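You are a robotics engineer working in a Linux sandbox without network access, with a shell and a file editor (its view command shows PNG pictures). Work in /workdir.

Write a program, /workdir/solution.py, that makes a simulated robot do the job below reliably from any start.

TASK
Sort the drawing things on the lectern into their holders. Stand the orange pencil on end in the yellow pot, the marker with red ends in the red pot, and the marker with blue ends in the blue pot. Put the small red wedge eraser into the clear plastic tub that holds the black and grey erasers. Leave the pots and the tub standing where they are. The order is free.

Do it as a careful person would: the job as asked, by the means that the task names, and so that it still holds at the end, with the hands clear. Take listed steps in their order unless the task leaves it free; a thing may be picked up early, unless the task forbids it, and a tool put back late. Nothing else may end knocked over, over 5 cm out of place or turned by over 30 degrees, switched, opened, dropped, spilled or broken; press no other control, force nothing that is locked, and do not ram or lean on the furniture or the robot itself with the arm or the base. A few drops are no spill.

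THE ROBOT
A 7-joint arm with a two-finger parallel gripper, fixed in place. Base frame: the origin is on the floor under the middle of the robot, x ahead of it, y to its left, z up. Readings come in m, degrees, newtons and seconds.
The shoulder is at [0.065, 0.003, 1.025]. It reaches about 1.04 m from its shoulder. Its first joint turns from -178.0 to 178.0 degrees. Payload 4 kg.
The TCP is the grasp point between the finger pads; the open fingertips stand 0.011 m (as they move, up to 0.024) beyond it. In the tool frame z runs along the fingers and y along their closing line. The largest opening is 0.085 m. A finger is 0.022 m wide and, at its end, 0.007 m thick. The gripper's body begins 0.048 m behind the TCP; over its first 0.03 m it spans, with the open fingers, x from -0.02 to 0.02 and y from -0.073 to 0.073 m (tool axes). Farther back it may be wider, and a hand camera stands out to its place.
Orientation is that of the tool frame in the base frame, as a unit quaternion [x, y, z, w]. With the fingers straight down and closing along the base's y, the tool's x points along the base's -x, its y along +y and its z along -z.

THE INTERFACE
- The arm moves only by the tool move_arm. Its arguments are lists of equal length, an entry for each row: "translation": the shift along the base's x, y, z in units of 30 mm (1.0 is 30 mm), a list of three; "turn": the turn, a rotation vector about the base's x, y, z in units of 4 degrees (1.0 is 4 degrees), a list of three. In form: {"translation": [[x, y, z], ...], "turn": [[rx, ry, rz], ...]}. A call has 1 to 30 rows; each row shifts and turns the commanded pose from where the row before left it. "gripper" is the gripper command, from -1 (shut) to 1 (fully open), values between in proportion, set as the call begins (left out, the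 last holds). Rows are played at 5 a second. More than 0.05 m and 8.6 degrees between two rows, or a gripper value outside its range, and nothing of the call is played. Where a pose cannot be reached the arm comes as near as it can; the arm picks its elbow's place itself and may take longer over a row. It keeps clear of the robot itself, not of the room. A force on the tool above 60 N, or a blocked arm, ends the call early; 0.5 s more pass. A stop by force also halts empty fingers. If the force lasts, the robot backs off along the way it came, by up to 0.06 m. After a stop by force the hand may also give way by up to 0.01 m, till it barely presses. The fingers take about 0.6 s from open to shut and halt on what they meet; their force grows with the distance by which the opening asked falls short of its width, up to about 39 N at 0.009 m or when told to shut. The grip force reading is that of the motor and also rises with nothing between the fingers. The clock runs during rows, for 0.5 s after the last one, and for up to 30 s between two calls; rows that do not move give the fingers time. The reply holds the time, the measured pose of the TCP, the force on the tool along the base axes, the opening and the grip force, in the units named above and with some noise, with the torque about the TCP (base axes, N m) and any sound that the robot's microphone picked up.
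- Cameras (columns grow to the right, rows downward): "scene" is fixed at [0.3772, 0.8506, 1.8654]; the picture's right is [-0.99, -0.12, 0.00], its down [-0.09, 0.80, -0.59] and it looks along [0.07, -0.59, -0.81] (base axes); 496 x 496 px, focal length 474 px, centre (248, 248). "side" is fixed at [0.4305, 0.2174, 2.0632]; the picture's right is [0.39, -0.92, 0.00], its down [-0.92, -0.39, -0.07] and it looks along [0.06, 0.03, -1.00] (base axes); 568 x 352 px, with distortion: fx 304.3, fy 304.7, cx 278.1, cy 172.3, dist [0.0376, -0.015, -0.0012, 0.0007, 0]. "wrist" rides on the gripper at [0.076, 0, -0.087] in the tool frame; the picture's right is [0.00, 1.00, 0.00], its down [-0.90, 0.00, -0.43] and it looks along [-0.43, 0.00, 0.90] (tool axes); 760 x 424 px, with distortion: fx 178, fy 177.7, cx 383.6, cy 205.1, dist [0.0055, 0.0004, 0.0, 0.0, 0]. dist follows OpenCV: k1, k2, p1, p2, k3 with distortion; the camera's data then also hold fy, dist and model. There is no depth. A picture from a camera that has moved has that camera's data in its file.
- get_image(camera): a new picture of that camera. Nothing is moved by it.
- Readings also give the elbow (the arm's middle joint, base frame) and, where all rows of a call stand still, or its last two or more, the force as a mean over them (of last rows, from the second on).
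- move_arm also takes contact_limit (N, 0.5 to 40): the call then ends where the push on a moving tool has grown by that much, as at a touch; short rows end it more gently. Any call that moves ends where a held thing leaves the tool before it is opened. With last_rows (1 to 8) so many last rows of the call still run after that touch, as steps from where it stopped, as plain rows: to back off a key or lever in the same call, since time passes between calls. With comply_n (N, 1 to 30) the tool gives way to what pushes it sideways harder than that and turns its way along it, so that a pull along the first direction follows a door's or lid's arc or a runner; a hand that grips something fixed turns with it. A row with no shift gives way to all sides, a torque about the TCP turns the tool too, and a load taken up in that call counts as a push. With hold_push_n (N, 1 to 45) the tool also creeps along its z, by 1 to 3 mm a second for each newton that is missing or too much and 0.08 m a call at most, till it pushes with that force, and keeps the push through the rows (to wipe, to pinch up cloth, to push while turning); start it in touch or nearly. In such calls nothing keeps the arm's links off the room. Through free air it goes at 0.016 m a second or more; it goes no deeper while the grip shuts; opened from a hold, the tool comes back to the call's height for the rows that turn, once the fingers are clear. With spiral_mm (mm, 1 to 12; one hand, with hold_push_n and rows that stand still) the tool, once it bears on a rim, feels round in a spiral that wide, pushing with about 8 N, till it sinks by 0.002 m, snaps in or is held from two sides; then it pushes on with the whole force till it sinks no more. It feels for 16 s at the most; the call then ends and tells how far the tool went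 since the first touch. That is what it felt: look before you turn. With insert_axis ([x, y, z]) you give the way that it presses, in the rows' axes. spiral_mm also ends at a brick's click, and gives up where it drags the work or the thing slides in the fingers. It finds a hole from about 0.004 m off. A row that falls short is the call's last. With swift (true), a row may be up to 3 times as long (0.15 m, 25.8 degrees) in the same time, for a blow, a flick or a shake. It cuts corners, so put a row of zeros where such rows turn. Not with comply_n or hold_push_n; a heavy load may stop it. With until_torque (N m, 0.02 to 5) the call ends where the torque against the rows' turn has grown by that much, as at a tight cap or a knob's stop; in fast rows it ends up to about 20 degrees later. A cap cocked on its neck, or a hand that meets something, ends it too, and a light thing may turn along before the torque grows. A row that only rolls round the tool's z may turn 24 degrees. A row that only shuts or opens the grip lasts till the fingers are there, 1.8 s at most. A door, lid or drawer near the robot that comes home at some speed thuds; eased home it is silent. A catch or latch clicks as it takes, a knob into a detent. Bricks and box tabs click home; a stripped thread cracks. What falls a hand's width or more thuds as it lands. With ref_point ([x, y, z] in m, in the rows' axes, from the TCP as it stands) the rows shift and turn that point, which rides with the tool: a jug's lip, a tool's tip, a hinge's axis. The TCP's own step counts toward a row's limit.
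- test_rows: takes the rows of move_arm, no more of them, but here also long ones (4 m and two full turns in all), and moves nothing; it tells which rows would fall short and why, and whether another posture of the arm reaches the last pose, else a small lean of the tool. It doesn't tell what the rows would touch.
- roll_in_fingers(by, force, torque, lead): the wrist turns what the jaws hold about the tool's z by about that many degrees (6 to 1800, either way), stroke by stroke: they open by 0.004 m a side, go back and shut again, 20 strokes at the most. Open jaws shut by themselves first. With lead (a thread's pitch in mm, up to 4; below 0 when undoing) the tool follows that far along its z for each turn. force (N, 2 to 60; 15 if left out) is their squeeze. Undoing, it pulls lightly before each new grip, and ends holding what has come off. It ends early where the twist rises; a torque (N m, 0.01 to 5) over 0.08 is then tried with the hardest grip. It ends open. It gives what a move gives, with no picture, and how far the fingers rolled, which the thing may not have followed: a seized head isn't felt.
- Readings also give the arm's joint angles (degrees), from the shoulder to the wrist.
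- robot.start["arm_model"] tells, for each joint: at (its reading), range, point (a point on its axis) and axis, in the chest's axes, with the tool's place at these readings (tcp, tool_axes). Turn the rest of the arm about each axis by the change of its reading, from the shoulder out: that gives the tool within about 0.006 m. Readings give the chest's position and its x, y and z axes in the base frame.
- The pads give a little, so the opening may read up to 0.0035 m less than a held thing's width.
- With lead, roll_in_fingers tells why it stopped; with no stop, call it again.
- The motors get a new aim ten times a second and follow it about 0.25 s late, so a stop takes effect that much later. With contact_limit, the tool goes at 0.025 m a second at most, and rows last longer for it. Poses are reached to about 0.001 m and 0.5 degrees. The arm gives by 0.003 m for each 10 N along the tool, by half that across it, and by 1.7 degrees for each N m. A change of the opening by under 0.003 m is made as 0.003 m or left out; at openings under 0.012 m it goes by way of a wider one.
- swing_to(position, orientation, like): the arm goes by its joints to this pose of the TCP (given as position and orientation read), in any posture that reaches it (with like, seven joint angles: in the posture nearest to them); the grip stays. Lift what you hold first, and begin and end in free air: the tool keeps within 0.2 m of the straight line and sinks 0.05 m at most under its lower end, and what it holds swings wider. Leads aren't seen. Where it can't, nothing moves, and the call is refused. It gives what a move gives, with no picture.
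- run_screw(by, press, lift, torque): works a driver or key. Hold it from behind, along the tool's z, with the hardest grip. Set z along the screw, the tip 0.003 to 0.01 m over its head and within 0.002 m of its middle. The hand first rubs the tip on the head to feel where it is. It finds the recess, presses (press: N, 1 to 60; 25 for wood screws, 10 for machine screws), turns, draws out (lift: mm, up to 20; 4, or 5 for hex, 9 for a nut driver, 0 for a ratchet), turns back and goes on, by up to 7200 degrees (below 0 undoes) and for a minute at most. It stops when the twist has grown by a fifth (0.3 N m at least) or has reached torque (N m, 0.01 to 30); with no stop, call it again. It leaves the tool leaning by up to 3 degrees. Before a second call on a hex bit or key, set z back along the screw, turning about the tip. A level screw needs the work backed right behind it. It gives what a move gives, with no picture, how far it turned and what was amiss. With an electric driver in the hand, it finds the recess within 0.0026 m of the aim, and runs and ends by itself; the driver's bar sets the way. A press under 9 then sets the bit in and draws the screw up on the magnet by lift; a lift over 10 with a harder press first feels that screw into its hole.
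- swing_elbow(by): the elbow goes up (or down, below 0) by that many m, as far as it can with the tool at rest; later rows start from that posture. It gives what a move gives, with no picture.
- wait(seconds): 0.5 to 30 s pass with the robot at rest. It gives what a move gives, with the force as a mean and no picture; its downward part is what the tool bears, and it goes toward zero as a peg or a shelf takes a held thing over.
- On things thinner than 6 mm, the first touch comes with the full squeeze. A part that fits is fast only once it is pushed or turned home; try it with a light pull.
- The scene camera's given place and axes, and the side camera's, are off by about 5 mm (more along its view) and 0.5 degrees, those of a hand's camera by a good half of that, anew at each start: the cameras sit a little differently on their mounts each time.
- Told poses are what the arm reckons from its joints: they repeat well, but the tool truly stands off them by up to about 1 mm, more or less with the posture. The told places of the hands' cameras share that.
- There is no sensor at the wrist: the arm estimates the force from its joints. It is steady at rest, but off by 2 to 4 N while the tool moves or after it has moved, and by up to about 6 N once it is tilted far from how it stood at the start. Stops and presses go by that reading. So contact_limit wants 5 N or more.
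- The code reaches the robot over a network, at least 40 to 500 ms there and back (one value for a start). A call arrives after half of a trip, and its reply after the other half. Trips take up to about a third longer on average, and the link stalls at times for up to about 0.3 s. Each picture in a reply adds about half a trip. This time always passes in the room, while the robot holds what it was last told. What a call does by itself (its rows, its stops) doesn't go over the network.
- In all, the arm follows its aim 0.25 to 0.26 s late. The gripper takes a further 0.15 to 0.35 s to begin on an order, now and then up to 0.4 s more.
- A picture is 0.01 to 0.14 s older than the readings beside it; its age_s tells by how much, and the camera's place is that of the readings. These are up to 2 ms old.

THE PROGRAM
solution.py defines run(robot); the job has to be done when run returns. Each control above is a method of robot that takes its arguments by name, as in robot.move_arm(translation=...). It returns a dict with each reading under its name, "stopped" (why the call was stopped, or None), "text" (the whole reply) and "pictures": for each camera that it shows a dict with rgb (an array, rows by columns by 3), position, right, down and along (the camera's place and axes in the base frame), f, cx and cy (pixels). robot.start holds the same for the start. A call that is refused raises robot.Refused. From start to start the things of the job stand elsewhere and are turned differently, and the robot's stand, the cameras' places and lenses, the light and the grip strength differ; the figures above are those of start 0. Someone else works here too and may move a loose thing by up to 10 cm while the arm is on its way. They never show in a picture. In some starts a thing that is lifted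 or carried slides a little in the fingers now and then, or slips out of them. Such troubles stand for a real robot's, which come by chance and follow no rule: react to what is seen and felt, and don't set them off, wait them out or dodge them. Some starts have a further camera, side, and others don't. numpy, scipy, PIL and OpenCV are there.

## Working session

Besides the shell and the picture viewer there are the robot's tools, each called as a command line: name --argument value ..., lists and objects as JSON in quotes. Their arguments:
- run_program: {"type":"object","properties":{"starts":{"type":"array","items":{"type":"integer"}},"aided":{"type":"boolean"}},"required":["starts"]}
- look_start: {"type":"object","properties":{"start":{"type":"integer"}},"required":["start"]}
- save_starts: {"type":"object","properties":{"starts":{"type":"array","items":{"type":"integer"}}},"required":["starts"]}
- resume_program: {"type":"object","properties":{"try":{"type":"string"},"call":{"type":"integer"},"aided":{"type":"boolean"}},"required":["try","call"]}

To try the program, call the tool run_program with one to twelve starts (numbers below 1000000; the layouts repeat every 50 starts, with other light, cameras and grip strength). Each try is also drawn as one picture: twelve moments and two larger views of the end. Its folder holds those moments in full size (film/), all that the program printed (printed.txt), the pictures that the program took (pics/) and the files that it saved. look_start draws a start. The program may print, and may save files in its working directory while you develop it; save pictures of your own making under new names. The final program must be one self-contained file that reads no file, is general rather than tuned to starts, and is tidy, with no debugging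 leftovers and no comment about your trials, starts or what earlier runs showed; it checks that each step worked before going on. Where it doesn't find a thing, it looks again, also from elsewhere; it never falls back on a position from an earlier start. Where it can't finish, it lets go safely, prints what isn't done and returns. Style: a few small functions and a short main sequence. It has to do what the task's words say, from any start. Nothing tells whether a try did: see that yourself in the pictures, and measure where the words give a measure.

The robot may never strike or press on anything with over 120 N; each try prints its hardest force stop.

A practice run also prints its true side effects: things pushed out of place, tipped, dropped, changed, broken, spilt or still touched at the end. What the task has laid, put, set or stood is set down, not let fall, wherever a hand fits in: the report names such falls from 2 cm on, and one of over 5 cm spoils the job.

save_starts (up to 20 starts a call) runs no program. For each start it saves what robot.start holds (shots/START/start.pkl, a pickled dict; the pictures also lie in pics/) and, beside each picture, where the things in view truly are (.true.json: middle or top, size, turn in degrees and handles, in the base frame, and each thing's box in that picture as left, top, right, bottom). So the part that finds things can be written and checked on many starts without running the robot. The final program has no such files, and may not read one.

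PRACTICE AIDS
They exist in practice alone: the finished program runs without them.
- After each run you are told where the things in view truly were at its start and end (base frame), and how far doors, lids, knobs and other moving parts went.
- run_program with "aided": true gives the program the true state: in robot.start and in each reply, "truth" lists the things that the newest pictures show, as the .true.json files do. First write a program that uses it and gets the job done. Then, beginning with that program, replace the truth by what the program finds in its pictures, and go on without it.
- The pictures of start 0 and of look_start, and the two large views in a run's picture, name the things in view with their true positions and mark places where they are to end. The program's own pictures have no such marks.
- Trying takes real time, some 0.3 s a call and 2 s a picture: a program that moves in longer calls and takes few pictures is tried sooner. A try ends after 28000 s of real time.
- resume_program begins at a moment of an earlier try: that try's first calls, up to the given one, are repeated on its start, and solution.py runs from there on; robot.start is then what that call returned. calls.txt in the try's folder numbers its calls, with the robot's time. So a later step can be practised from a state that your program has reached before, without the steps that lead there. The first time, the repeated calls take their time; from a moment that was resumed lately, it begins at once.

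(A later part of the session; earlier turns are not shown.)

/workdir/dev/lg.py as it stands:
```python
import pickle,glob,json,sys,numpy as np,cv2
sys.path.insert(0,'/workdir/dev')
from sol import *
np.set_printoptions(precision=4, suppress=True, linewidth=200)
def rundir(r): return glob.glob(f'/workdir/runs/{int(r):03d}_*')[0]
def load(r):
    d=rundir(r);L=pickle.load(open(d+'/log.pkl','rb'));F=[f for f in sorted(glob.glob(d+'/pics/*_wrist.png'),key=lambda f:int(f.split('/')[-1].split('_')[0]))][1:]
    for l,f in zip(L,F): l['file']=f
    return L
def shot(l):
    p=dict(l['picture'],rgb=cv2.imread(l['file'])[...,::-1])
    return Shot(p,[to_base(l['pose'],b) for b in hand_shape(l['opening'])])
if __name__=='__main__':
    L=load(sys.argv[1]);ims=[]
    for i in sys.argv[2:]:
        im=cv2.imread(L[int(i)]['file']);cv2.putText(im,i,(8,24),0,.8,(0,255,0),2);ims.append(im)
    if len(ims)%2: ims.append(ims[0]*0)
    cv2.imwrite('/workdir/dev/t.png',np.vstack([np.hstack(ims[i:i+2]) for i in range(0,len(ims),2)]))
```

run_program --starts '[0,1,2,3,4,5]' --aided true

```text
start 0: the program ran to its end; ended at 242 s after 142 calls; force stops 0; side effects: none; picture: runs/007_start0/film.png
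truly, at the start (base frame, m): drawing pencil middle [0.71, 0.031, 0.987], turned 90.0 degrees; brush pot middle [0.47, 0.053, 0.995], turned 19.0 degrees; sketch marker middle [0.424, 0.228, 0.952], turned 42.0 degrees; brush pot middle [0.55, 0.29, 0.995], turned -90.0 degrees; sketch marker middle [0.523, 0.579, 0.952], turned 92.0 degrees; brush pot middle [0.599, 0.45, 0.995], turned -27.0 degrees; wedge eraser middle [0.595, 0.088, 0.95], turned -155.0 degrees; plastic tub middle [0.71, 0.045, 0.979], turned -90.0 degrees; wedge eraser middle [0.67, 0.032, 0.954], turned -72.0 degrees; wedge eraser middle [0.686, 0.078, 0.954], turned -144.0 degrees; wedge eraser middle [0.71, 0.003, 0.954], turned 0.0 degrees
truly, at the end (base frame, m): drawing pencil middle [0.473, 0.037, 1.022], turned 102.0 degrees; brush pot middle [0.47, 0.053, 0.995], turned 19.0 degrees; sketch marker middle [0.546, 0.31, 1.02], turned -78.0 degrees; brush pot middle [0.55, 0.29, 0.995], turned -90.0 degrees; sketch marker middle [0.612, 0.449, 1.021], turned 116.0 degrees; brush pot middle [0.599, 0.45, 0.995], turned -27.0 degrees; wedge eraser middle [0.712, 0.042, 0.954], turned -105.0 degrees; plastic tub middle [0.71, 0.045, 0.979], turned -90.0 degrees; wedge eraser middle [0.686, 0.079, 0.954], turned -144.0 degrees; wedge eraser middle [0.671, 0.032, 0.954], turned -72.0 degrees; keyboard next key middle [0.738, 0.372, 0.964], slid to -0.0 (shut 0.0, open 0.002); keyboard plot key middle [0.763, 0.373, 0.964], slid to -0.0 (shut 0.0, open 0.002); wedge eraser middle [0.735, 0.079, 0.954], turned 144.0 degrees; keyboard back key middle [0.738, 0.427, 0.964], slid to -0.0 (shut 0.0, open 0.002); power adapter middle [0.8, 0.19, 0.961], turned -80.0 degrees; keyboard print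 key middle [0.763, 0.428, 0.964], slid to -0.0 (shut 0.0, open 0.002)
truly, parts that move: keyboard next key slides from 0 (shut) to 2 (open) mm: -0 at the start, -0 to -0 on the way, -0 at the end; keyboard back key slides from 0 (shut) to 2 (open) mm: -0 at the start, -0 to -0 on the way, -0 at the end; keyboard plot key slides from 0 (shut) to 2 (open) mm: -0 at the start, -0 to -0 on the way, -0 at the end; keyboard print key slides from 0 (shut) to 2 (open) mm: -0 at the start, -0 to -0 on the way, -0 at the end; control panel camera button slides from 0 (shut) to 2 (open) mm: -0 at the start, -0 to -0 on the way, -0 at the end; monitor screen turns from -15 (shut) to 5 (open) degrees: 0.1 at the start, 0.1 to 0.1 on the way, 0.1 at the end
 in row 9: the force on the tool  t174 [0.5494, 0.2874, 1.0823] [2.3, 4.6, -1.1] 0.0148 [8.7, 37.1, 6.8, 69.5, -54.8, 90.0, -69.1]
  feel_down -0.0004 t174 [0.5494, 0.2874, 1.0823] [2.3, 4.6, -1.1] 0.0148 [8.7, 37.1, 6.8, 69.5, -54.8, 90.0, -69.1]
  pic25 stands 14461 0.9770416983611092
  fingers None t177 [0.5495, 0.2873, 1.0834] [1.7, 4.0, -2.9] 0.0295 [8.4, 37.2, 6.6, 69.6, -55.2, 90.1, -68.8]
  pic26 z0.9441 blu[ 1 -5  1]
  pic27 z0.9441 tub[6 4 1] yel[4 6 1] red[3 3 1] blu[2 5 1] PEN*[  5 -42 -13] ERA*[6 5 0] RED*[-1 -2 -1] BLU[3 8 0]
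== blue marker
  pic28 z0.9441 red[2 6 1] blu[1 5 1] RED*[8 6 1] BLU[2 6 0]
  way True 2.07 (180, np.float64(0.05199999999999999), 85, -7, 0)
  fingers None t195 [0.4979, 0.4975, 1.0938] [0.2, -1.1, -1.3] 0.0368 [46.9, 50.5, -13.9, 20.5, 13.6, 101.3, 40.7]
  pic29 z0.9441 blu[-2  5  1] BLU[-1  5  0]
  pic30 z0.9441 BLU[-1  4  0]
  move None t201 [0.5246, 0.5223, 0.9851] [-1.0, -0.3, -2.4] 0.0364 [45.4, 54.7, -13.9, 32.2, 13.5, 85.6, 39.9]
  move stopped in row 12: the force on the tool t204 [0.525, 0.5221, 0.9712] [-0.6, -0.4, -2.0] 0.0368 [45.1, 54.7, -14.0, 34.9, 13.5, 83.1, 39.6]
  feel_down -0.0019 t204 [0.525, 0.5221, 0.9712] [-0.6, -0.4, -2.0] 0.0368 [45.1, 54.7, -14.0, 34.9, 13.5, 83.1, 39.6]
  fingers None t206 [0.5248, 0.5222, 0.9735] [0.7, -0.3, -1.6] 0.0153 [45.2, 54.6, -13.8, 34.6, 13.4, 83.3, 39.1]
  way True 1.39 (345, (7, 7))
  pic31 z0.9437 yel[-3  2  1] red[-4  2  1] blu[-5  0  1]
  held [ 0.0506 -0.0017  0.026   0.9962  0.      0.0872] -> [ 0.0484 -0.0017  0.0211  0.9997  0.      0.0224] err [-2  2 -7]
  move None t221 [0.5995, 0.4531, 1.0833] [-3.3, -2.4, -5.6] 0.0153 [70.2, 49.7, 9.5, 73.0, 82.5, 72.5, 58.7]
  move stopped in row 6: the force on the tool  t223 [0.5991, 0.4529, 1.0791] [-2.4, -2.1, -3.9] 0.0153 [70.3, 50.1, 9.6, 73.3, 82.6, 72.5, 58.0]
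  feel_down 0.007 t223 [0.5991, 0.4529, 1.0791] [-2.4, -2.1, -3.9] 0.0153 [70.3, 50.1, 9.6, 73.3, 82.6, 72.5, 58.0]
  pic32 stands 27221 0.9418096322692039
  fingers None t225 [0.5993, 0.4532, 1.0802] [-2.2, -2.3, -5.3] 0.0295 [70.1, 49.8, 9.4, 73.0, 82.2, 72.4, 58.9]
  pic33 z0.9437 yel[-3  3  1] red[-4  2  1] blu[-5  0  1] BLU*[-21   4  -1]
  pic34 z0.9437 tub[4 3 1] blu[2 4 1] ERA*[5 4 1] BLU*[10 29  2]
  pic35 z0.9437 tub[7 3 1] yel[5 3 1] blu[3 4 1] PEN*[  3  16 -11] ERA*[6 4 1] BLU*[12 31  0]
  pic36 z0.9437 tub[5 4 1] yel[3 6 1] red[2 2 1] blu[2 5 1] PEN*[  3 -40 -13] ERA*[5 5 1] RED*[-2  2  1] BLU*[20 27  1]
All four things are in their holders.

start 1: the program ran to its end; ended at 218 s after 114 calls; force stops 0; side effects: none; picture: runs/007_start1/film.png
truly, at the start (base frame, m): drawing pencil middle [0.66, 0.031, 0.987], turned 90.0 degrees; brush pot middle [0.436, 0.075, 0.995], turned 61.0 degrees; sketch marker middle [0.366, 0.327, 0.952], turned -6.0 degrees; brush pot middle [0.483, 0.198, 0.995], turned 152.0 degrees; sketch marker middle [0.535, 0.653, 0.952], turned 28.0 degrees; brush pot middle [0.563, 0.533, 0.995], turned -155.0 degrees; wedge eraser middle [0.569, 0.297, 0.95], turned 9.0 degrees; plastic tub middle [0.66, 0.045, 0.979], turned -90.0 degrees; wedge eraser middle [0.62, 0.032, 0.954], turned -72.0 degrees; wedge eraser middle [0.66, 0.003, 0.954], turned 0.0 degrees; wedge eraser middle [0.636, 0.079, 0.954], turned -144.0 degrees; wedge eraser middle [0.7, 0.032, 0.954], turned 72.0 degrees; wedge eraser middle [0.684, 0.079, 0.954], turned 144.0 degrees
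truly, at the end (base frame, m): drawing pencil middle [0.45, 0.064, 1.022], turned 127.0 degrees; brush pot middle [0.436, 0.075, 0.995], turned 61.0 degrees; sketch marker middle [0.366, 0.327, 0.952], turned -6.0 degrees; brush pot middle [0.483, 0.198, 0.995], turned 152.0 degrees; sketch marker middle [0.57, 0.545, 1.021], turned 75.0 degrees; brush pot middle [0.563, 0.533, 0.995], turned -155.0 degrees; wedge eraser middle [0.662, 0.049, 0.954], turned -45.0 degrees; plastic tub middle [0.66, 0.045, 0.979], turned -90.0 degrees; wedge eraser middle [0.636, 0.079, 0.954], turned -144.0 degrees; wedge eraser middle [0.621, 0.032, 0.954], turned -72.0 degrees; keyboard next key middle [0.688, 0.372, 0.964], slid to -0.0 (shut 0.0, open 0.002); wedge eraser middle [0.685, 0.079, 0.954], turned 144.0 degrees; keyboard plot key middle [0.713, 0.373, 0.964], slid to -0.0 (shut 0.0, open 0.002); keyboard back key middle [0.687, 0.427, 0.964], slid to -0.0 (shut 0.0, open 0.002); power adapter middle [0.75, 0.19, 0.961], turned -80.0 degrees; wedge eraser middle [0.66, 0.004, 0.954], turned 0.0 degrees
truly, parts that move: keyboard next key slides from 0 (shut) to 2 (open) mm: -0 at the start, -0 to -0 on the way, -0 at the end; keyboard back key slides from 0 (shut) to 2 (open) mm: -0 at the start, -0 to -0 on the way, -0 at the end; keyboard plot key slides from 0 (shut) to 2 (open) mm: -0 at the start, -0 to -0 on the way, -0 at the end; keyboard print key slides from 0 (shut) to 2 (open) mm: -0 at the start, -0 to -0 on the way, -0 at the end; keyboard tray slides from 0 (shut) to 300 (open) mm: 0 at the start, 0 to 0 on the way, 0 at the end; control panel camera button slides from 0 (shut) to 2 (open) mm: -0 at the start, -0 to -0 on the way, -0 at the end; control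 panel document button slides from 0 (shut) to 2 (open) mm: -0 at the start, -0 to -0 on the way, -0 at the end; monitor screen turns from -15 (shut) to 5 (open) degrees: 0.1 at the start, 0.1 to 0.1 on the way, 0.1 at the end
9.4, -23.6]
  way True 0.35 (315, (0, 0))
  pic18 z0.9436 tub[-2 -3  1]
  move None t142 [0.662, 0.0479, 0.9849] [-0.7, -0.6, 1.1] 0.0192 [6.3, 43.8, 4.4, 52.5, -2.9, 83.9, -47.8]
  move stopped in row 10: the force on the tool t145 [0.6618, 0.0477, 0.9734] [0.4, -0.7, 0.6] 0.0192 [6.3, 44.0, 4.4, 54.1, -2.9, 82.1, -47.7]
  feel_down 0.0003 t145 [0.6618, 0.0477, 0.9734] [0.4, -0.7, 0.6] 0.0192 [6.3, 44.0, 4.4, 54.1, -2.9, 82.1, -47.7]
  pic19 z0.9436 tub[-2 -1  1]
  fingers None t148 [0.662, 0.0476, 0.9745] [0.4, -0.5, 0.5] 0.0291 [6.3, 44.0, 4.4, 54.0, -2.9, 82.2, -47.7]
  pic20 z0.9436 tub[-2 -3  1] ERA*[0 0 1]
== blue marker
  pic21 z0.9436 blu[ 0 -1  1] BLU[1 1 1]
  way True 0.30 (0, np.float64(0.05199999999999999), 50, 0, 0)
  fingers None t164 [0.4669, 0.6152, 1.0933] [-1.7, -0.5, -1.2] 0.0372 [63.8, 37.9, -4.6, 57.0, 32.2, 56.0, -49.6]
  pic22 z0.9436 blu[-1 -2  1] BLU[ 0 -1  1]
  pic23 z0.9436 blu[-1 -2  1] BLU[ 0 -2  1]
  move None t171 [0.4813, 0.6252, 0.9816] [-0.7, -1.4, 0.7] 0.0372 [64.8, 43.8, -0.5, 66.6, 35.9, 41.6, -58.1]
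  move stopped in row 12: the force on the tool t174 [0.4834, 0.6281, 0.9694] [-0.1, -0.5, 1.1] 0.0372 [65.1, 44.6, 0.4, 67.7, 36.7, 39.2, -59.1]
  feel_down -0.0012 t174 [0.4834, 0.6281, 0.9694] [-0.1, -0.5, 1.1] 0.0372 [65.1, 44.6, 0.4, 67.7, 36.7, 39.2, -59.1]
  fingers None t177 [0.4845, 0.6276, 0.971] [-0.8, -0.6, -0.9] 0.0148 [64.9, 44.5, 0.3, 67.5, 36.5, 39.4, -58.8]
  way True 0.61 (75, (7, 7))
  pic24 z0.9439 blu[-5  0  1]
  held [ 0.0313 -0.      0.0516  0.766   0.      0.6428] -> [ 0.0334 -0.      0.0505  0.7814  0.      0.6241] err [ 1  5 -1]
  move None t195 [0.5675, 0.5305, 1.0928] [-1.4, 2.4, -4.0] 0.0148 [28.1, 36.2, -14.5, 64.4, -23.8, 45.7, -130.9]
  move stopped in row 9: the force on the tool  t198 [0.5677, 0.5315, 1.0802] [0.2, 0.2, 0.4] 0.0148 [27.8, 37.1, -14.9, 65.1, -24.1, 44.9, -129.8]
  feel_down -0.0007 t198 [0.5677, 0.5315, 1.0802] [0.2, 0.2, 0.4] 0.0148 [27.8, 37.1, -14.9, 65.1, -24.1, 44.9, -129.8]
  pic25 stands 12357 0.9615602492514365
  fingers None t201 [0.5677, 0.5314, 1.0814] [0.2, -0.2, 0.0] 0.0296 [27.9, 37.1, -14.8, 64.9, -24.1, 45.1, -129.9]
  pic26 z0.9439 blu[-5 -1  1] BLU*[13 12  9]
  pic27 z0.9439 tub[ 0 -2  1] red[ 1 -2  1] blu[ 1 -1  1] ERA*[2 2 1] BLU*[10 34  1]
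  pic28 z0.9439 tub[ 0 -2  1] yel[2 0 1] red[ 1 -2  1] PEN*[-3 -3 -1] ERA*[2 3 1]
  pic29 z0.9439 tub[3 0 1] yel[2 1 1] red[1 0 1] PEN*[-3 -2 -1] ERA*[2 3 1] RED*[-126  106  -66]
All four things are in their holders.

start 2: the program ran to its end; ended at 264 s after 157 calls; force stops 0; side effects: none; picture: runs/007_start2/film.png
truly, at the start (base frame, m): drawing pencil middle [0.71, 0.031, 0.987], turned 90.0 degrees; brush pot middle [0.472, 0.091, 0.995], turned 170.0 degrees; sketch marker middle [0.413, 0.291, 0.952], turned -119.0 degrees; brush pot middle [0.521, 0.209, 0.995], turned -101.0 degrees; sketch marker middle [0.596, 0.657, 0.952], turned -19.0 degrees; brush pot middle [0.525, 0.561, 0.995], turned -21.0 degrees; wedge eraser middle [0.566, 0.321, 0.95], turned 134.0 degrees; plastic tub middle [0.71, 0.045, 0.979], turned -90.0 degrees
truly, at the end (base frame, m): drawing pencil middle [0.47, 0.107, 1.021], turned -82.0 degrees; brush pot middle [0.472, 0.091, 0.995], turned 170.0 degrees; sketch marker middle [0.523, 0.208, 1.021], turned -13.0 degrees; brush pot middle [0.521, 0.209, 0.995], turned -101.0 degrees; sketch marker middle [0.533, 0.579, 1.02], turned -108.0 degrees; brush pot middle [0.525, 0.561, 0.995], turned -21.0 degrees; wedge eraser middle [0.711, 0.045, 0.954], turned -165.0 degrees; plastic tub middle [0.71, 0.045, 0.979], turned -90.0 degrees; wedge eraser middle [0.671, 0.032, 0.954], turned -72.0 degrees; wedge eraser middle [0.71, 0.003, 0.954], turned 0.0 degrees; wedge eraser middle [0.686, 0.079, 0.954], turned -144.0 degrees; wedge eraser middle [0.75, 0.032, 0.954], turned 72.0 degrees; wedge eraser middle [0.735, 0.079, 0.954], turned 144.0 degrees
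truly, parts that move: keyboard next key slides from 0 (shut) to 2 (open) mm: -0 at the start, -0 to -0 on the way, -0 at the end; keyboard plot key slides from 0 (shut) to 2 (open) mm: -0 at the start, -0 to -0 on the way, -0 at the end; keyboard back key slides from 0 (shut) to 2 (open) mm: -0 at the start, -0 to -0 on the way, -0 at the end; keyboard print key slides from 0 (shut) to 2 (open) mm: -0 at the start, -0 to -0 on the way, -0 at the end; control panel camera button slides from 0 (shut) to 2 (open) mm: -0 at the start, -0 to -0 on the way, -0 at the end; control panel document button slides from 0 (shut) to 2 (open) mm: -0 at the start, -0 to -0 on the way, -0 at the end; control panel computer button slides from 0 (shut) to 2 (open) mm: -0 at the start, -0 to -0 on the way, -0 at the end; monitor screen turns from -15 (shut) to 5 (open) degrees: 0.1 at the start, 0.1 to 0.1 on the way, 0.1 at the end
68.8, 48.0, 97.9, 64.3]
  move stopped in row 11: the force on the tool t196 [0.5204, 0.215, 1.0778] [1.6, 0.4, 1.4] 0.0147 [41.6, 34.1, -13.2, 71.0, 47.9, 96.1, 62.5]
  feel_down -0.0031 t196 [0.5204, 0.215, 1.0778] [1.6, 0.4, 1.4] 0.0147 [41.6, 34.1, -13.2, 71.0, 47.9, 96.1, 62.5]
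  pic29 stands 11739 0.9130249595365875
  fingers None t198 [0.5204, 0.2146, 1.0787] [1.5, 0.6, 0.4] 0.0297 [41.6, 34.0, -13.2, 70.9, 47.9, 96.2, 62.6]
  pic30 z0.9432 tub[-1 -4  2] yel[-1  0  2] red[-3 -1  2] RED*[12  1 10]
== blue marker
  pic31 z0.9432 blu[-5  0  2] BLU[-4  2  1]
  way True 3.39 (180, np.float64(0.05199999999999999), 40, 7, 15)
  fingers None t213 [0.5133, 0.6422, 1.0926] [-2.0, 0.9, -0.1] 0.0425 [73.7, 59.0, 13.5, 22.3, 34.9, 78.9, -77.3]
  pic32 z0.9432 blu[-6  3  2] BLU[-4  4  1]
  pic33 z0.9432 blu[-3  2  2] BLU[-4  3  1]
  move None t219 [0.5403, 0.6709, 0.9822] [-2.0, 0.2, 0.8] 0.0425 [72.0, 68.9, 13.9, 20.3, 34.1, 72.5, -81.8]
  move stopped in row 11: the force on the tool t222 [0.5445, 0.6707, 0.9696] [-1.0, 1.2, 1.7] 0.0429 [71.8, 69.4, 14.2, 21.6, 34.2, 70.9, -82.8]
  feel_down -0.002 t222 [0.5445, 0.6707, 0.9696] [-1.0, 1.2, 1.7] 0.0429 [71.8, 69.4, 14.2, 21.6, 34.2, 70.9, -82.8]
  fingers None t224 [0.5442, 0.6713, 0.9723] [-2.2, 2.0, 3.9] 0.0147 [71.7, 70.0, 14.2, 19.7, 34.0, 72.1, -82.4]
  way True 1.02 (75, (7, 7))
  pic34 z0.9428 blu[1 1 2]
  held [0.0215 0.0019 0.0579 0.6428 0.     0.766 ] -> [0.0216 0.0019 0.06   0.6448 0.     0.7643] err [2 0 5]
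  move None t240 [0.525, 0.5526, 1.0942] [-4.6, 1.4, -0.4] 0.0147 [40.2, 38.3, -5.9, 52.2, -14.3, 61.5, -145.2]
  move stopped in row 14: the force on the tool t243 [0.5244, 0.5544, 1.0781] [-4.1, 1.1, 0.4] 0.0147 [39.0, 38.3, -8.6, 55.6, -12.8, 57.5, -145.1]
  feel_down -0.0041 t243 [0.5244, 0.5544, 1.0781] [-4.1, 1.1, 0.4] 0.0147 [39.0, 38.3, -8.6, 55.6, -12.8, 57.5, -145.1]
  pic35 stands 8779 0.9348445153206516
  fingers None t246 [0.5241, 0.5542, 1.079] [-4.5, 0.8, -0.9] 0.0297 [39.0, 38.4, -8.5, 55.3, -12.7, 57.9, -145.2]
  pic36 z0.9428 blu[0 1 2] BLU*[-5 -2  0]
  pic37 z0.9428 tub[-4  1  2] yel[-3  2  2] red[-4  1  2] blu[-4  4  2] PEN*[ -4 -12 -12] ERA*[-4  2  2] BLU*[-1 -6 -1]
  pic38 z0.9428 tub[-4  0  2] yel[-3  1  2] red[-3  2  2] blu[-3  4  2] PEN*[  6 -10 -10] ERA*[-3  2  2] BLU*[ 5 46  1]
  pic39 z0.9428 tub[-4  0  2] yel[-4  1  2] red[-3  1  2] blu[-3  3  2] ERA*[-4  2  2]
  pic40 z0.9428 tub[-1  2  2] red[-2  4  2] ERA*[0 2 2] RED*[-3 29  2]
All four things are in their holders.

start 3: the program ran to its end; ended at 238 s after 130 calls; force stops 0; side effects: none; picture: runs/007_start3/film.png
truly, at the start (base frame, m): drawing pencil middle [0.71, 0.031, 0.987], turned 90.0 degrees; brush pot middle [0.468, 0.08, 0.995], turned -19.0 degrees; sketch marker middle [0.436, 0.284, 0.952], turned -118.0 degrees; brush pot middle [0.605, 0.298, 0.995], turned 31.0 degrees; sketch marker middle [0.449, 0.458, 0.952], turned -126.0 degrees; brush pot middle [0.566, 0.473, 0.995], turned -68.0 degrees; wedge eraser middle [0.391, 0.155, 0.95], turned -86.0 degrees; plastic tub middle [0.71, 0.045, 0.979], turned -90.0 degrees
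truly, at the end (base frame, m): drawing pencil middle [0.478, 0.067, 1.022], turned 121.0 degrees; brush pot middle [0.468, 0.08, 0.995], turned -19.0 degrees; sketch marker middle [0.624, 0.292, 1.02], turned -13.0 degrees; brush pot middle [0.605, 0.298, 0.995], turned 31.0 degrees; sketch marker middle [0.587, 0.474, 1.02], turned 5.0 degrees; brush pot middle [0.566, 0.473, 0.995], turned -68.0 degrees; wedge eraser middle [0.706, 0.044, 0.954], turned -45.0 degrees; plastic tub middle [0.71, 0.045, 0.979], turned -90.0 degrees; keyboard back key middle [0.738, 0.427, 0.964], slid to -0.0 (shut 0.0, open 0.002); keyboard next key middle [0.738, 0.372, 0.964], slid to -0.0 (shut 0.0, open 0.002)
truly, parts that move: keyboard next key slides from 0 (shut) to 2 (open) mm: -0 at the start, -0 to -0 on the way, -0 at the end; keyboard back key slides from 0 (shut) to 2 (open) mm: -0 at the start, -0 to -0 on the way, -0 at the end; keyboard plot key slides from 0 (shut) to 2 (open) mm: -0 at the start, -0 to -0 on the way, -0 at the end; keyboard print key slides from 0 (shut) to 2 (open) mm: -0 at the start, -0 to -0 on the way, -0 at the end; monitor screen turns from -15 (shut) to 5 (open) degrees: 0.1 at the start, 0.1 to 0.1 on the way, 0.1 at the end
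]
  move None t155 [0.601, 0.2968, 1.0952] [0.3, 0.7, 3.0] 0.0148 [39.4, 26.2, -10.7, 79.4, 49.7, 61.9, 97.2]
  move stopped in row 13: the force on the tool t158 [0.6009, 0.2967, 1.0809] [0.6, -0.7, 2.6] 0.0148 [39.9, 26.9, -10.2, 81.4, 51.2, 60.3, 94.8]
  feel_down -0.0022 t158 [0.6009, 0.2967, 1.0809] [0.6, -0.7, 2.6] 0.0148 [39.9, 26.9, -10.2, 81.4, 51.2, 60.3, 94.8]
  pic20 stands 11430 0.9450568678915136
  fingers None t161 [0.601, 0.2969, 1.0817] [0.4, -0.6, 1.4] 0.0296 [39.7, 27.0, -10.4, 80.8, 50.6, 60.9, 95.7]
  pic21 z0.9442 tub[2 0 1]
  pic22 z0.9442 tub[ 3 -2  1] red[0 0 1] blu[2 0 1] ERA*[3 1 0] RED*[-4  1 -1] BLU[1 2 0]
== blue marker
  pic23 z0.9442 blu[1 0 1] BLU[1 0 0]
  way True 0.41 (180, np.float64(0.05199999999999999), 60, 0, 0)
  fingers None t181 [0.4063, 0.4, 1.0939] [0.1, 0.6, 2.7] 0.0369 [37.7, 10.2, -10.9, 94.2, -1.9, 46.0, 7.0]
  pic24 z0.9442 red[ 2 -3  1] blu[ 2 -1  1] RED*[-2 -2 -1] BLU[1 0 0]
  pic25 z0.9442 red[ 1 -1  1] blu[2 0 1] BLU[1 0 0]
  move None t187 [0.4137, 0.4104, 0.983] [1.0, 0.4, 2.0] 0.0369 [38.6, 18.1, -10.8, 106.0, 0.2, 26.5, 5.7]
  move stopped in row 11: the force on the tool t190 [0.4138, 0.4127, 0.9702] [1.5, 0.7, 3.6] 0.0369 [39.9, 19.3, -9.9, 107.0, 1.4, 24.1, 4.5]
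  feel_down -0.0018 t190 [0.4138, 0.4127, 0.9702] [1.5, 0.7, 3.6] 0.0369 [39.9, 19.3, -9.9, 107.0, 1.4, 24.1, 4.5]
  fingers None t193 [0.4142, 0.4133, 0.9717] [1.3, 0.6, 1.2] 0.0148 [39.9, 19.2, -9.9, 106.8, 1.5, 24.4, 4.4]
  way True 0.64 (0, (7, 7))
  pic26 z0.9439 red[-1  2  1] blu[0 2 1]
  held [0.0384 0.     0.0456 0.866  0.     0.5   ] -> [0.0394 0.     0.0513 0.8352 0.     0.5499] err [0 0 4]
  move None t209 [0.5609, 0.4702, 1.0969] [1.3, -0.2, 1.9] 0.0148 [53.5, 34.7, -12.6, 69.8, 58.6, 62.7, 95.1]
  move stopped in row 13: the force on the tool t213 [0.5611, 0.4711, 1.0815] [0.5, -1.0, 3.2] 0.0148 [53.7, 35.4, -12.3, 71.3, 59.3, 61.3, 93.1]
  feel_down -0.0032 t213 [0.5611, 0.4711, 1.0815] [0.5, -1.0, 3.2] 0.0148 [53.7, 35.4, -12.3, 71.3, 59.3, 61.3, 93.1]
  pic27 stands 13498 0.9536968439768855
  fingers None t215 [0.5625, 0.4715, 1.0823] [1.0, -1.0, 1.0] 0.0296 [53.8, 35.7, -12.1, 70.7, 59.3, 61.8, 93.0]
  pic28 z0.9439 red[-1  2  1] blu[-1  2  1] BLU*[-5  3 -1]
  pic29 z0.9439 tub[ 1 -3  1] red[ 1 -1  1] ERA*[3 1 1] RED*[-4  0 -1]
  pic30 z0.9439 tub[4 0 1] yel[ 2 -1  1] blu[2 1 1] PEN*[2 0 0] ERA*[3 1 1]
  pic31 z0.9439 tub[ 3 -3  1] ERA*[3 0 1]
  pic32 z0.9439 blu[1 0 1] BLU*[-3  1 -1]
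All four things are in their holders.

start 4: the program ran to its end; ended at 238 s after 115 calls; force stops 0; side effects: none; picture: runs/007_start4/film.png
truly, at the start (base frame, m): drawing pencil middle [0.66, 0.031, 0.987], turned 90.0 degrees; brush pot middle [0.422, 0.05, 0.995], turned -126.0 degrees; sketch marker middle [0.348, 0.229, 0.952], turned 49.0 degrees; brush pot middle [0.468, 0.201, 0.995], turned 164.0 degrees; sketch marker middle [0.413, 0.546, 0.952], turned 8.0 degrees; brush pot middle [0.563, 0.414, 0.995], turned -165.0 degrees; wedge eraser middle [0.446, 0.294, 0.95], turned -162.0 degrees; plastic tub middle [0.66, 0.045, 0.979], turned -90.0 degrees
truly, at the end (base frame, m): drawing pencil middle [0.433, 0.039, 1.022], turned 130.0 degrees; brush pot middle [0.422, 0.05, 0.995], turned -126.0 degrees; sketch marker middle [0.472, 0.198, 1.021], turned -15.0 degrees; brush pot middle [0.468, 0.201, 0.995], turned 164.0 degrees; sketch marker middle [0.565, 0.428, 1.021], turned -90.0 degrees; brush pot middle [0.563, 0.414, 0.995], turned -165.0 degrees; wedge eraser middle [0.656, 0.043, 0.954], turned 151.0 degrees; plastic tub middle [0.66, 0.045, 0.979], turned -90.0 degrees; wedge eraser middle [0.621, 0.032, 0.954], turned -72.0 degrees; wedge eraser middle [0.636, 0.079, 0.954], turned -144.0 degrees; wedge eraser middle [0.66, 0.003, 0.954], turned 0.0 degrees; wedge eraser middle [0.685, 0.079, 0.954], turned 144.0 degrees; wedge eraser middle [0.7, 0.032, 0.954], turned 72.0 degrees; power adapter middle [0.75, 0.19, 0.961], turned -80.0 degrees; keyboard next key middle [0.688, 0.372, 0.964], slid to -0.0 (shut 0.0, open 0.002)
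truly, parts that move: keyboard next key slides from 0 (shut) to 2 (open) mm: -0 at the start, -0 to -0 on the way, -0 at the end; keyboard back key slides from 0 (shut) to 2 (open) mm: -0 at the start, -0 to -0 on the way, -0 at the end; keyboard plot key slides from 0 (shut) to 2 (open) mm: -0 at the start, -0 to -0 on the way, -0 at the end; keyboard print key slides from 0 (shut) to 2 (open) mm: -0 at the start, -0 to -0 on the way, -0 at the end; monitor screen turns from -15 (shut) to 5 (open) degrees: 0.1 at the start, 0.1 to 0.1 on the way, 0.1 at the end
 0.9488 0.     0.316 ] err [-4  1 -2]
  move None t161 [0.4619, 0.2006, 1.0925] [-1.7, -0.2, -2.0] 0.0148 [40.9, 11.9, -26.9, 121.9, 79.4, 71.4, 51.5]
  move stopped in row 8: the force on the tool  t163 [0.461, 0.2008, 1.0832] [-1.4, -0.5, -0.4] 0.0148 [41.6, 13.2, -26.9, 123.6, 81.2, 71.8, 47.8]
  feel_down 0.0035 t163 [0.461, 0.2008, 1.0832] [-1.4, -0.5, -0.4] 0.0148 [41.6, 13.2, -26.9, 123.6, 81.2, 71.8, 47.8]
  pic18 stands 18888 0.9442503176620076
  fingers None t167 [0.4616, 0.2014, 1.0844] [-1.0, -1.1, -1.8] 0.0297 [41.3, 12.9, -26.9, 123.1, 80.6, 71.4, 49.0]
  pic19 z0.9445 red[-5  2  1] blu[-3  5  1] RED*[ 3 15  8]
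== blue marker
  pic20 z0.9445 red[3 4 1] blu[2 3 1] RED*[  1 -27  -1] BLU[3 4 0]
  way True 0.31 (180, np.float64(0.05199999999999999), 50, 0, 0)
  fingers None t185 [0.3358, 0.5311, 1.0945] [0.0, -0.1, -0.7] 0.0364 [81.0, 28.7, 0.1, 72.7, 40.7, 70.4, -84.6]
  pic21 z0.9445 red[ 1 -5  1] blu[ 3 -1  1] RED*[  7 -32   3] BLU[2 2 0]
  pic22 z0.9445 blu[ 3 -1  1] BLU[2 2 0]
  move None t193 [0.3516, 0.5356, 0.9833] [-0.1, 0.2, -2.7] 0.0364 [80.7, 34.7, 2.4, 83.9, 45.3, 55.9, -95.2]
  move stopped in row 12: the force on the tool t196 [0.3543, 0.5369, 0.9704] [-0.1, 0.1, -1.6] 0.0364 [80.6, 35.5, 2.7, 84.9, 46.0, 53.9, -96.1]
  feel_down -0.001 t196 [0.3543, 0.5369, 0.9704] [-0.1, 0.1, -1.6] 0.0364 [80.6, 35.5, 2.7, 84.9, 46.0, 53.9, -96.1]
  fingers None t199 [0.3546, 0.537, 0.9725] [-0.6, 0.3, -3.0] 0.0148 [80.5, 35.4, 2.7, 84.7, 45.9, 54.1, -95.8]
  way True 0.62 (90, (7, 7))
  pic23 z0.9449 blu[-2 -3  0]
  held [ 0.0313 -0.      0.0516  0.766   0.      0.6428] -> [ 0.0347 -0.      0.0552  0.7692  0.      0.6391] err [ 0  4 -1]
  move None t216 [0.565, 0.4129, 1.0981] [1.4, -0.5, -0.7] 0.0148 [20.9, 33.7, -1.5, 65.7, -42.1, 67.9, -100.0]
  move stopped in row 11: the force on the tool t219 [0.5641, 0.413, 1.0859] [1.1, -1.6, -0.3] 0.0148 [20.4, 33.9, -2.0, 68.0, -43.0, 66.0, -98.0]
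  feel_down -0.0005 t219 [0.5641, 0.413, 1.0859] [1.1, -1.6, -0.3] 0.0148 [20.4, 33.9, -2.0, 68.0, -43.0, 66.0, -98.0]
  pic24 stands 11413 0.9402435818803119
  fingers None t222 [0.5642, 0.4129, 1.0869] [1.3, -1.2, -1.2] 0.0297 [20.4, 33.8, -2.0, 67.9, -43.0, 66.1, -98.1]
  pic25 z0.9449 blu[-2 -3  0] BLU*[14 13  7]
  pic26 z0.9449 tub[ 5 -1  0] red[3 1 0] blu[3 2 0] ERA*[ 4 -2  0] BLU*[ 8 42  0]
  pic27 z0.9449 tub[ 4 -1  0] yel[3 2 0] red[4 1 0] blu[3 0 0] PEN*[ -3  13 -10] ERA*[ 3 -2  0] RED*[ 0 12  4] BLU*[ 4 40  1]
All four things are in their holders.

start 5: the program ran to its end; ended at 307 s after 182 calls; force stops 0; side effects: none; picture: runs/007_start5/film.png
truly, at the start (base frame, m): drawing pencil middle [0.66, 0.031, 0.987], turned 90.0 degrees; brush pot middle [0.442, 0.063, 0.995], turned -48.0 degrees; sketch marker middle [0.379, 0.228, 0.952], turned -105.0 degrees; brush pot middle [0.48, 0.346, 0.995], turned 67.0 degrees; sketch marker middle [0.498, 0.621, 0.952], turned -56.0 degrees; brush pot middle [0.52, 0.458, 0.995], turned -95.0 degrees; wedge eraser middle [0.475, 0.193, 0.95], turned -111.0 degrees; plastic tub middle [0.66, 0.045, 0.979], turned -90.0 degrees
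truly, at the end (base frame, m): drawing pencil middle [0.454, 0.052, 1.022], turned 130.0 degrees; brush pot middle [0.442, 0.063, 0.995], turned -48.0 degrees; sketch marker middle [0.476, 0.363, 1.019], turned 103.0 degrees; brush pot middle [0.48, 0.346, 0.995], turned 67.0 degrees; sketch marker middle [0.536, 0.452, 1.019], turned -14.0 degrees; brush pot middle [0.52, 0.458, 0.995], turned -95.0 degrees; wedge eraser middle [0.663, 0.039, 0.954], turned -149.0 degrees; plastic tub middle [0.66, 0.045, 0.979], turned -90.0 degrees; keyboard next key middle [0.688, 0.372, 0.964], slid to -0.0 (shut 0.0, open 0.002); keyboard back key middle [0.687, 0.427, 0.964], slid to -0.0 (shut 0.0, open 0.002); keyboard plot key middle [0.713, 0.373, 0.964], slid to -0.0 (shut 0.0, open 0.002); wedge eraser middle [0.636, 0.079, 0.954], turned -144.0 degrees; keyboard print key middle [0.712, 0.428, 0.964], slid to -0.0 (shut 0.0, open 0.002); wedge eraser middle [0.621, 0.032, 0.954], turned -72.0 degrees
truly, parts that move: keyboard next key slides from 0 (shut) to 2 (open) mm: -0 at the start, -0 to -0 on the way, -0 at the end; keyboard plot key slides from 0 (shut) to 2 (open) mm: -0 at the start, -0 to -0 on the way, -0 at the end; keyboard back key slides from 0 (shut) to 2 (open) mm: -0 at the start, -0 to -0 on the way, -0 at the end; keyboard print key slides from 0 (shut) to 2 (open) mm: -0 at the start, -0 to -0 on the way, -0 at the end; control panel camera button slides from 0 (shut) to 2 (open) mm: -0 at the start, -0 to -0 on the way, -0 at the end; monitor screen turns from -15 (shut) to 5 (open) degrees: 0.1 at the start, 0.1 to 0.1 on the way, 0.1 at the end; control panel document button slides from 0 (shut) to 2 (open) mm: -0 at the start, -0 to -0 on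 the way, -0 at the end
1  0.      0.5425] err [ 0 -2 10]
  move None t239 [0.4803, 0.3406, 1.0877] [2.4, -0.4, 2.5] 0.0147 [18.6, 28.5, 9.2, 81.8, -54.9, 82.1, -70.8]
  move stopped in row 14: the force on the tool t243 [0.4812, 0.3402, 1.0677] [1.3, -0.5, 4.8] 0.0147 [18.4, 29.1, 8.8, 84.8, -55.7, 79.3, -67.7]
  feel_down -0.0086 t243 [0.4812, 0.3402, 1.0677] [1.3, -0.5, 4.8] 0.0147 [18.4, 29.1, 8.8, 84.8, -55.7, 79.3, -67.7]
  pic32 stands 13206 0.8738452218688475
  fingers None t245 [0.4811, 0.3401, 1.0689] [1.7, 0.5, 3.1] 0.0296 [18.4, 29.1, 8.8, 84.7, -55.7, 79.4, -67.8]
  pic33 z0.9439
  pic34 z0.9439 tub[ 5 -8  1] yel[ 0 -6  1] red[ 1 -1  1] blu[2 2 1] PEN*[ 17 -38  -2] ERA*[ 5 -7  1] RED*[-5 -9 -2] BLU[0 7 1]
== blue marker
  pic35 z0.9439 blu[ 0 -1  1] BLU[1 2 1]
  way True 4.56 (0, np.float64(0.039999999999999994), 70, -7, 0)
  fingers None t263 [0.4859, 0.5385, 1.0934] [1.7, -1.2, 0.0] 0.0365 [39.3, 52.5, -22.4, 20.9, 0.3, 96.2, 74.2]
  pic36 z0.9439 BLU[2 0 1]
  pic37 z0.9439 BLU[ 3 -2  1]
  move None t269 [0.5151, 0.5833, 0.9847] [2.1, 0.2, 1.4] 0.0365 [41.3, 62.5, -21.1, 19.5, 1.4, 87.6, 76.4]
  move stopped in row 12: the force on the tool t272 [0.5185, 0.5878, 0.9729] [1.3, -1.4, 2.4] 0.0368 [41.5, 64.1, -21.0, 18.0, 1.2, 87.5, 76.3]
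  feel_down -0.0014 t272 [0.5185, 0.5878, 0.9729] [1.3, -1.4, 2.4] 0.0368 [41.5, 64.1, -21.0, 18.0, 1.2, 87.5, 76.3]
  fingers None t274 [0.5182, 0.5881, 0.9746] [2.5, 1.1, 0.2] 0.0152 [41.6, 64.1, -21.0, 17.6, 1.2, 87.8, 76.3]
  way True 1.66 (330, (7, 7))
  pic38 z0.9440 yel[ -3 -12   1] red[-3  0  1] blu[-1  3  1]
  held [ 0.0323 -0.0019  0.0361  0.9397  0.      0.342 ] -> [ 0.0332 -0.0019  0.0433  0.8863  0.      0.4631] err [ 1  1 10]
  move None t288 [0.5154, 0.4607, 1.0838] [2.9, 3.0, -0.2] 0.0152 [70.0, 49.3, 5.2, 47.7, 50.9, 90.8, 81.0]
  move stopped in row 15: the force on the tool t292 [0.5154, 0.4598, 1.0632] [2.8, 3.2, 1.1] 0.0152 [70.2, 50.2, 5.4, 50.0, 51.0, 89.4, 78.2]
  feel_down -0.0101 t292 [0.5154, 0.4598, 1.0632] [2.8, 3.2, 1.1] 0.0152 [70.2, 50.2, 5.4, 50.0, 51.0, 89.4, 78.2]
  pic39 stands 15078 0.8594641199098023
  fingers None t294 [0.515, 0.4599, 1.0642] [3.1, 3.3, 0.4] 0.0296 [70.2, 50.2, 5.4, 49.9, 51.0, 89.5, 78.3]
  pic40 z0.9440 yel[ -3 -10   1] red[-3  0  1] blu[-2  3  1] BLU*[-10   2  -2]
  pic41 z0.9440 tub[ 4 -5  1] yel[-1 -5  1] PEN*[-10   7 -11] ERA*[ 4 -6  1]
  pic42 z0.9440 tub[ 4 -9  1] red[ 1 -1  1] blu[1 2 1] ERA*[ 5 -8  1] RED*[-6 -9 -2] BLU*[-7  0 -2]
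All four things are in their holders.
```

```bash
cd /workdir/dev; sed -i "s#^def rundir.*#def rundir(r):\n    r=str(r).split('_'); return glob.glob(f'/workdir/runs/{int(r[0]):03d}_start{r[1] if r[1:] else \"*\"}')[0]#" lg.py
cd ../runs; for s in 0 1 2 3 4 5; do echo "--- $s"; grep -E '^(==|[a-zA-Z])|way |held|feel_down' 007_start$s/printed.txt | cut -c1-130 | sed 's/np.float64//; s/\(feel_down [-0-9.]*\).*/\1/'; done; grep -n 'RED' 007_start1/printed.txt | cut -c1-200
```

```text
--- 0
== pencil
  way True 1.46 (0, 0.035, 75, -10, 0)
  feel_down 0.0004
  way True 1.32 (285, (7, 7))
  held [0.0338 0.     0.0171 0.9659 0.     0.2588] -> [0.0306 0.     0.0142 0.9784 0.     0.2066] err [ 0  2 -6]
  feel_down 0.0027
== eraser
  way True 0.87 (300, 0.0, 90, 0, 0)
  feel_down -0.0047
  way True 1.01 (15, (0, 0))
  feel_down 0.0009
== red marker
  way True 0.75 (180, (0.05199999999999999), 60, 0, 0)
  feel_down -0.0011
  way True 0.85 (105, (7, 7))
  held [ 0.0383 -0.      0.0456  0.866   0.      0.5   ] -> [ 0.0398 -0.      0.0486  0.8627  0.      0.5057] err [ 1 -1  1]
  feel_down -0.0004
== blue marker
  way True 2.07 (180, (0.05199999999999999), 85, -7, 0)
  feel_down -0.0019
  way True 1.39 (345, (7, 7))
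  held [ 0.0506 -0.0017  0.026   0.9962  0.      0.0872] -> [ 0.0484 -0.0017  0.0211  0.9997  0.      0.0224] err [-2  2 -7]
  feel_down 0.007
All four things are in their holders.
--- 1
== pencil
  way True 1.20 (0, 0.035, 65, 0, 0)
  feel_down -0.0005
  way True 1.42 (315, (7, 7))
  held [ 0.0317 -0.      0.0228  0.9063  0.      0.4226] -> [ 0.0261 -0.      0.0168  0.9441  0.      0.3296] err [-2  2 -6]
  feel_down 0.0041
== eraser
  way True 0.25 (300, 0.0, 90, 0, 0)
  feel_down -0.0046
  way True 0.35 (315, (0, 0))
  feel_down 0.0003
== blue marker
  way True 0.30 (0, (0.05199999999999999), 50, 0, 0)
  feel_down -0.0012
  way True 0.61 (75, (7, 7))
  held [ 0.0313 -0.      0.0516  0.766   0.      0.6428] -> [ 0.0334 -0.      0.0505  0.7814  0.      0.6241] err [ 1  5 -1]
  feel_down -0.0007
All four things are in their holders.
--- 2
== pencil
  way True 1.50 (0, 0.035, 75, -10, 0)
  feel_down 0.0
  way True 1.24 (90, (7, 7))
  held [0.0338 0.     0.0171 0.9659 0.     0.2588] -> SAME err [1 4 2]
  feel_down -0.0053
== eraser
  way True 0.49 (240, 0.0, 80, 0, 0)
  feel_down -0.0031
  way True 0.44 (15, (0, 0))
  feel_down 0.0005
== red marker
  way True 0.63 (180, (0.05199999999999999), 50, 0, 0)
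  feel_down -0.0009
  way True 1.24 (300, (7, 7))
  held [0.0313 0.     0.0516 0.766  0.     0.6428] -> [0.032  0.     0.053  0.7871 0.     0.6169] err [-1 -1  4]
  feel_down -0.0031
== blue marker
  way True 3.39 (180, (0.05199999999999999), 40, 7, 15)
  feel_down -0.002
  way True 1.02 (75, (7, 7))
  held [0.0215 0.0019 0.0579 0.6428 0.     0.766 ] -> [0.0216 0.0019 0.06   0.6448 0.     0.7643] err [2 0 5]
  feel_down -0.0041
All four things are in their holders.
--- 3
== pencil
  way True 1.29 (0, 0.025, 65, -10, 0)
  feel_down 0.0006
  way True 1.97 (300, (7, 7))
  held [0.0227 0.     0.0186 0.9063 0.     0.4226] -> [0.0214 0.     0.0166 0.9238 0.     0.383 ] err [-1  1 -1]
  feel_down 0.0022
== eraser
  way True 0.57 (0, 0.0, 105, 0, 0)
  feel_down -0.0004
  way True 0.80 (135, (0, 0))
  feel_down 0.003
== red marker
  way True 0.59 (180, (0.05199999999999999), 50, 0, 0)
  feel_down -0.0011
  way True 0.90 (345, (7, 7))
  held [ 0.0313 -0.      0.0516  0.766   0.      0.6428] -> [ 0.0327 -0.      0.0536  0.7713  0.      0.6364] err [0 1 4]
  feel_down -0.0022
== blue marker
  way True 0.41 (180, (0.05199999999999999), 60, 0, 0)
  feel_down -0.0018
  way True 0.64 (0, (7, 7))
  held [0.0384 0.     0.0456 0.866  0.     0.5   ] -> [0.0394 0.     0.0513 0.8352 0.     0.5499] err [0 0 4]
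  feel_down -0.0032
All four things are in their holders.
--- 4
== pencil
  way True 1.10 (0, 0.035, 65, 0, 0)
  feel_down 0.0
  way True 1.42 (300, (7, 7))
  held [ 0.0317 -0.      0.0228  0.9063  0.      0.4226] -> [ 0.03   -0.      0.0217  0.9073  0.      0.4205] err [-1  2 -4]
  feel_down 0.0004
== eraser
  way True 0.93 (120, 0.0, 90, 0, 0)
  feel_down -0.0052
  way True 0.50 (90, (0, 0))
  feel_down 0.0007
== red marker
  way True 0.96 (180, (0.05199999999999999), 70, 0, 0)
  feel_down -0.0014
  way True 0.83 (345, (7, 7))
  held [0.0445 0.     0.0378 0.9397 0.     0.342 ] -> [0.0439 0.     0.0422 0.9488 0.     0.316 ] err [-4  1 -2]
  feel_down 0.0035
== blue marker
  way True 0.31 (180, (0.05199999999999999), 50, 0, 0)
  feel_down -0.001
  way True 0.62 (90, (7, 7))
  held [ 0.0313 -0.      0.0516  0.766   0.      0.6428] -> [ 0.0347 -0.      0.0552  0.7692  0.      0.6391] err [ 0  4 -1]
  feel_down -0.0005
All four things are in their holders.
--- 5
== pencil
  way True 1.20 (0, 0.035, 65, 0, 0)
  feel_down 0.0001
  way True 1.32 (300, (7, 7))
  held [0.0317 0.     0.0228 0.9063 0.     0.4226] -> [0.0272 0.     0.018  0.9349 0.     0.3548] err [-3  5  2]
  feel_down 0.0086
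== eraser
  way True 0.20 (300, 0.0, 90, 0, 0)
  feel_down 0.0051
  way True 0.40 (330, (0, 0))
  feel_down 0.0007
== red marker
  way True 1.08 (180, (0.039999999999999994), 70, 0, 0)
  feel_down -0.0015
  way True 1.37 (330, (7, 7))
  held [0.0332 0.     0.0337 0.9397 0.     0.342 ] -> [0.0295 0.     0.0259 0.9989 0.     0.0468] err [ 2 -2 -7]
red marker: there is no clear way
  way True 0.83 (330, (7, 7))
  held [0.0332 0.     0.0337 0.9397 0.     0.342 ] -> [0.0294 0.     0.0266 0.9982 0.     0.0592] err [ 2 -1 -7]
  feel_down 0.0966
red marker: it didn't get to its holder's floor
  way True 1.06 (345, (7, 7))
  held [0.0332 0.     0.0337 0.9397 0.     0.342 ] -> [0.0242 0.     0.0348 0.9969 0.     0.0782] err [-8  2 -4]
red marker: there is no clear way
  way True 1.18 (180, (0.039999999999999994), 70, 0, 0)
  feel_down 0.0007
== red marker
  way True 1.09 (0, (0.039999999999999994), 70, 0, 0)
  feel_down -0.0013
  way True 1.37 (345, (7, 7))
  held [ 0.0332 -0.      0.0337  0.9397  0.      0.342 ] -> [ 0.0277 -0.      0.0325  0.9913  0.      0.1315] err [ 1  0 -5]
  feel_down 0.096
red marker: it didn't get to its holder's floor
  way True 1.10 (105, (7, 7))
  held [ 0.0332 -0.      0.0337  0.9397  0.      0.342 ] -> [ 0.0313 -0.      0.0482  0.8401  0.      0.5425] err [ 0 -2 10]
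  feel_down -0.0086
== blue marker
  way True 4.56 (0, (0.039999999999999994), 70, -7, 0)
  feel_down -0.0014
  way True 1.66 (330, (7, 7))
  held [ 0.0323 -0.0019  0.0361  0.9397  0.      0.342 ] -> [ 0.0332 -0.0019  0.0433  0.8863  0.      0.4631] err [ 1  1 10]
  feel_down -0.0101
All four things are in their holders.
4:  pic1 z0.9467 yel[ 2 -1 -2] red[ 1 -1 -2] ERA[ 1  1 -2] RED[ 1  0 -2]
5:  pic1 z0.9467 tub[ 2 -3 -2] yel[ 1 -2 -2] red[ 1 -1 -2] blu[ 1  5 -2] PEN[ 2 -4 -1] ERA[ 1  3 -2] RED[-1  2 -2]
6:  pic2 z0.9467 tub[ 3 -3 -2] yel[ 2 -1 -2] red[ 1 -1 -2] PEN[ 3 -3 -1] ERA[ 1  1 -2] RED*[-125  104  -69]
71:  pic29 z0.9439 tub[3 0 1] yel[2 1 1] red[1 0 1] PEN*[-3 -2 -1] ERA*[2 3 1] RED*[-126  106  -66]
```

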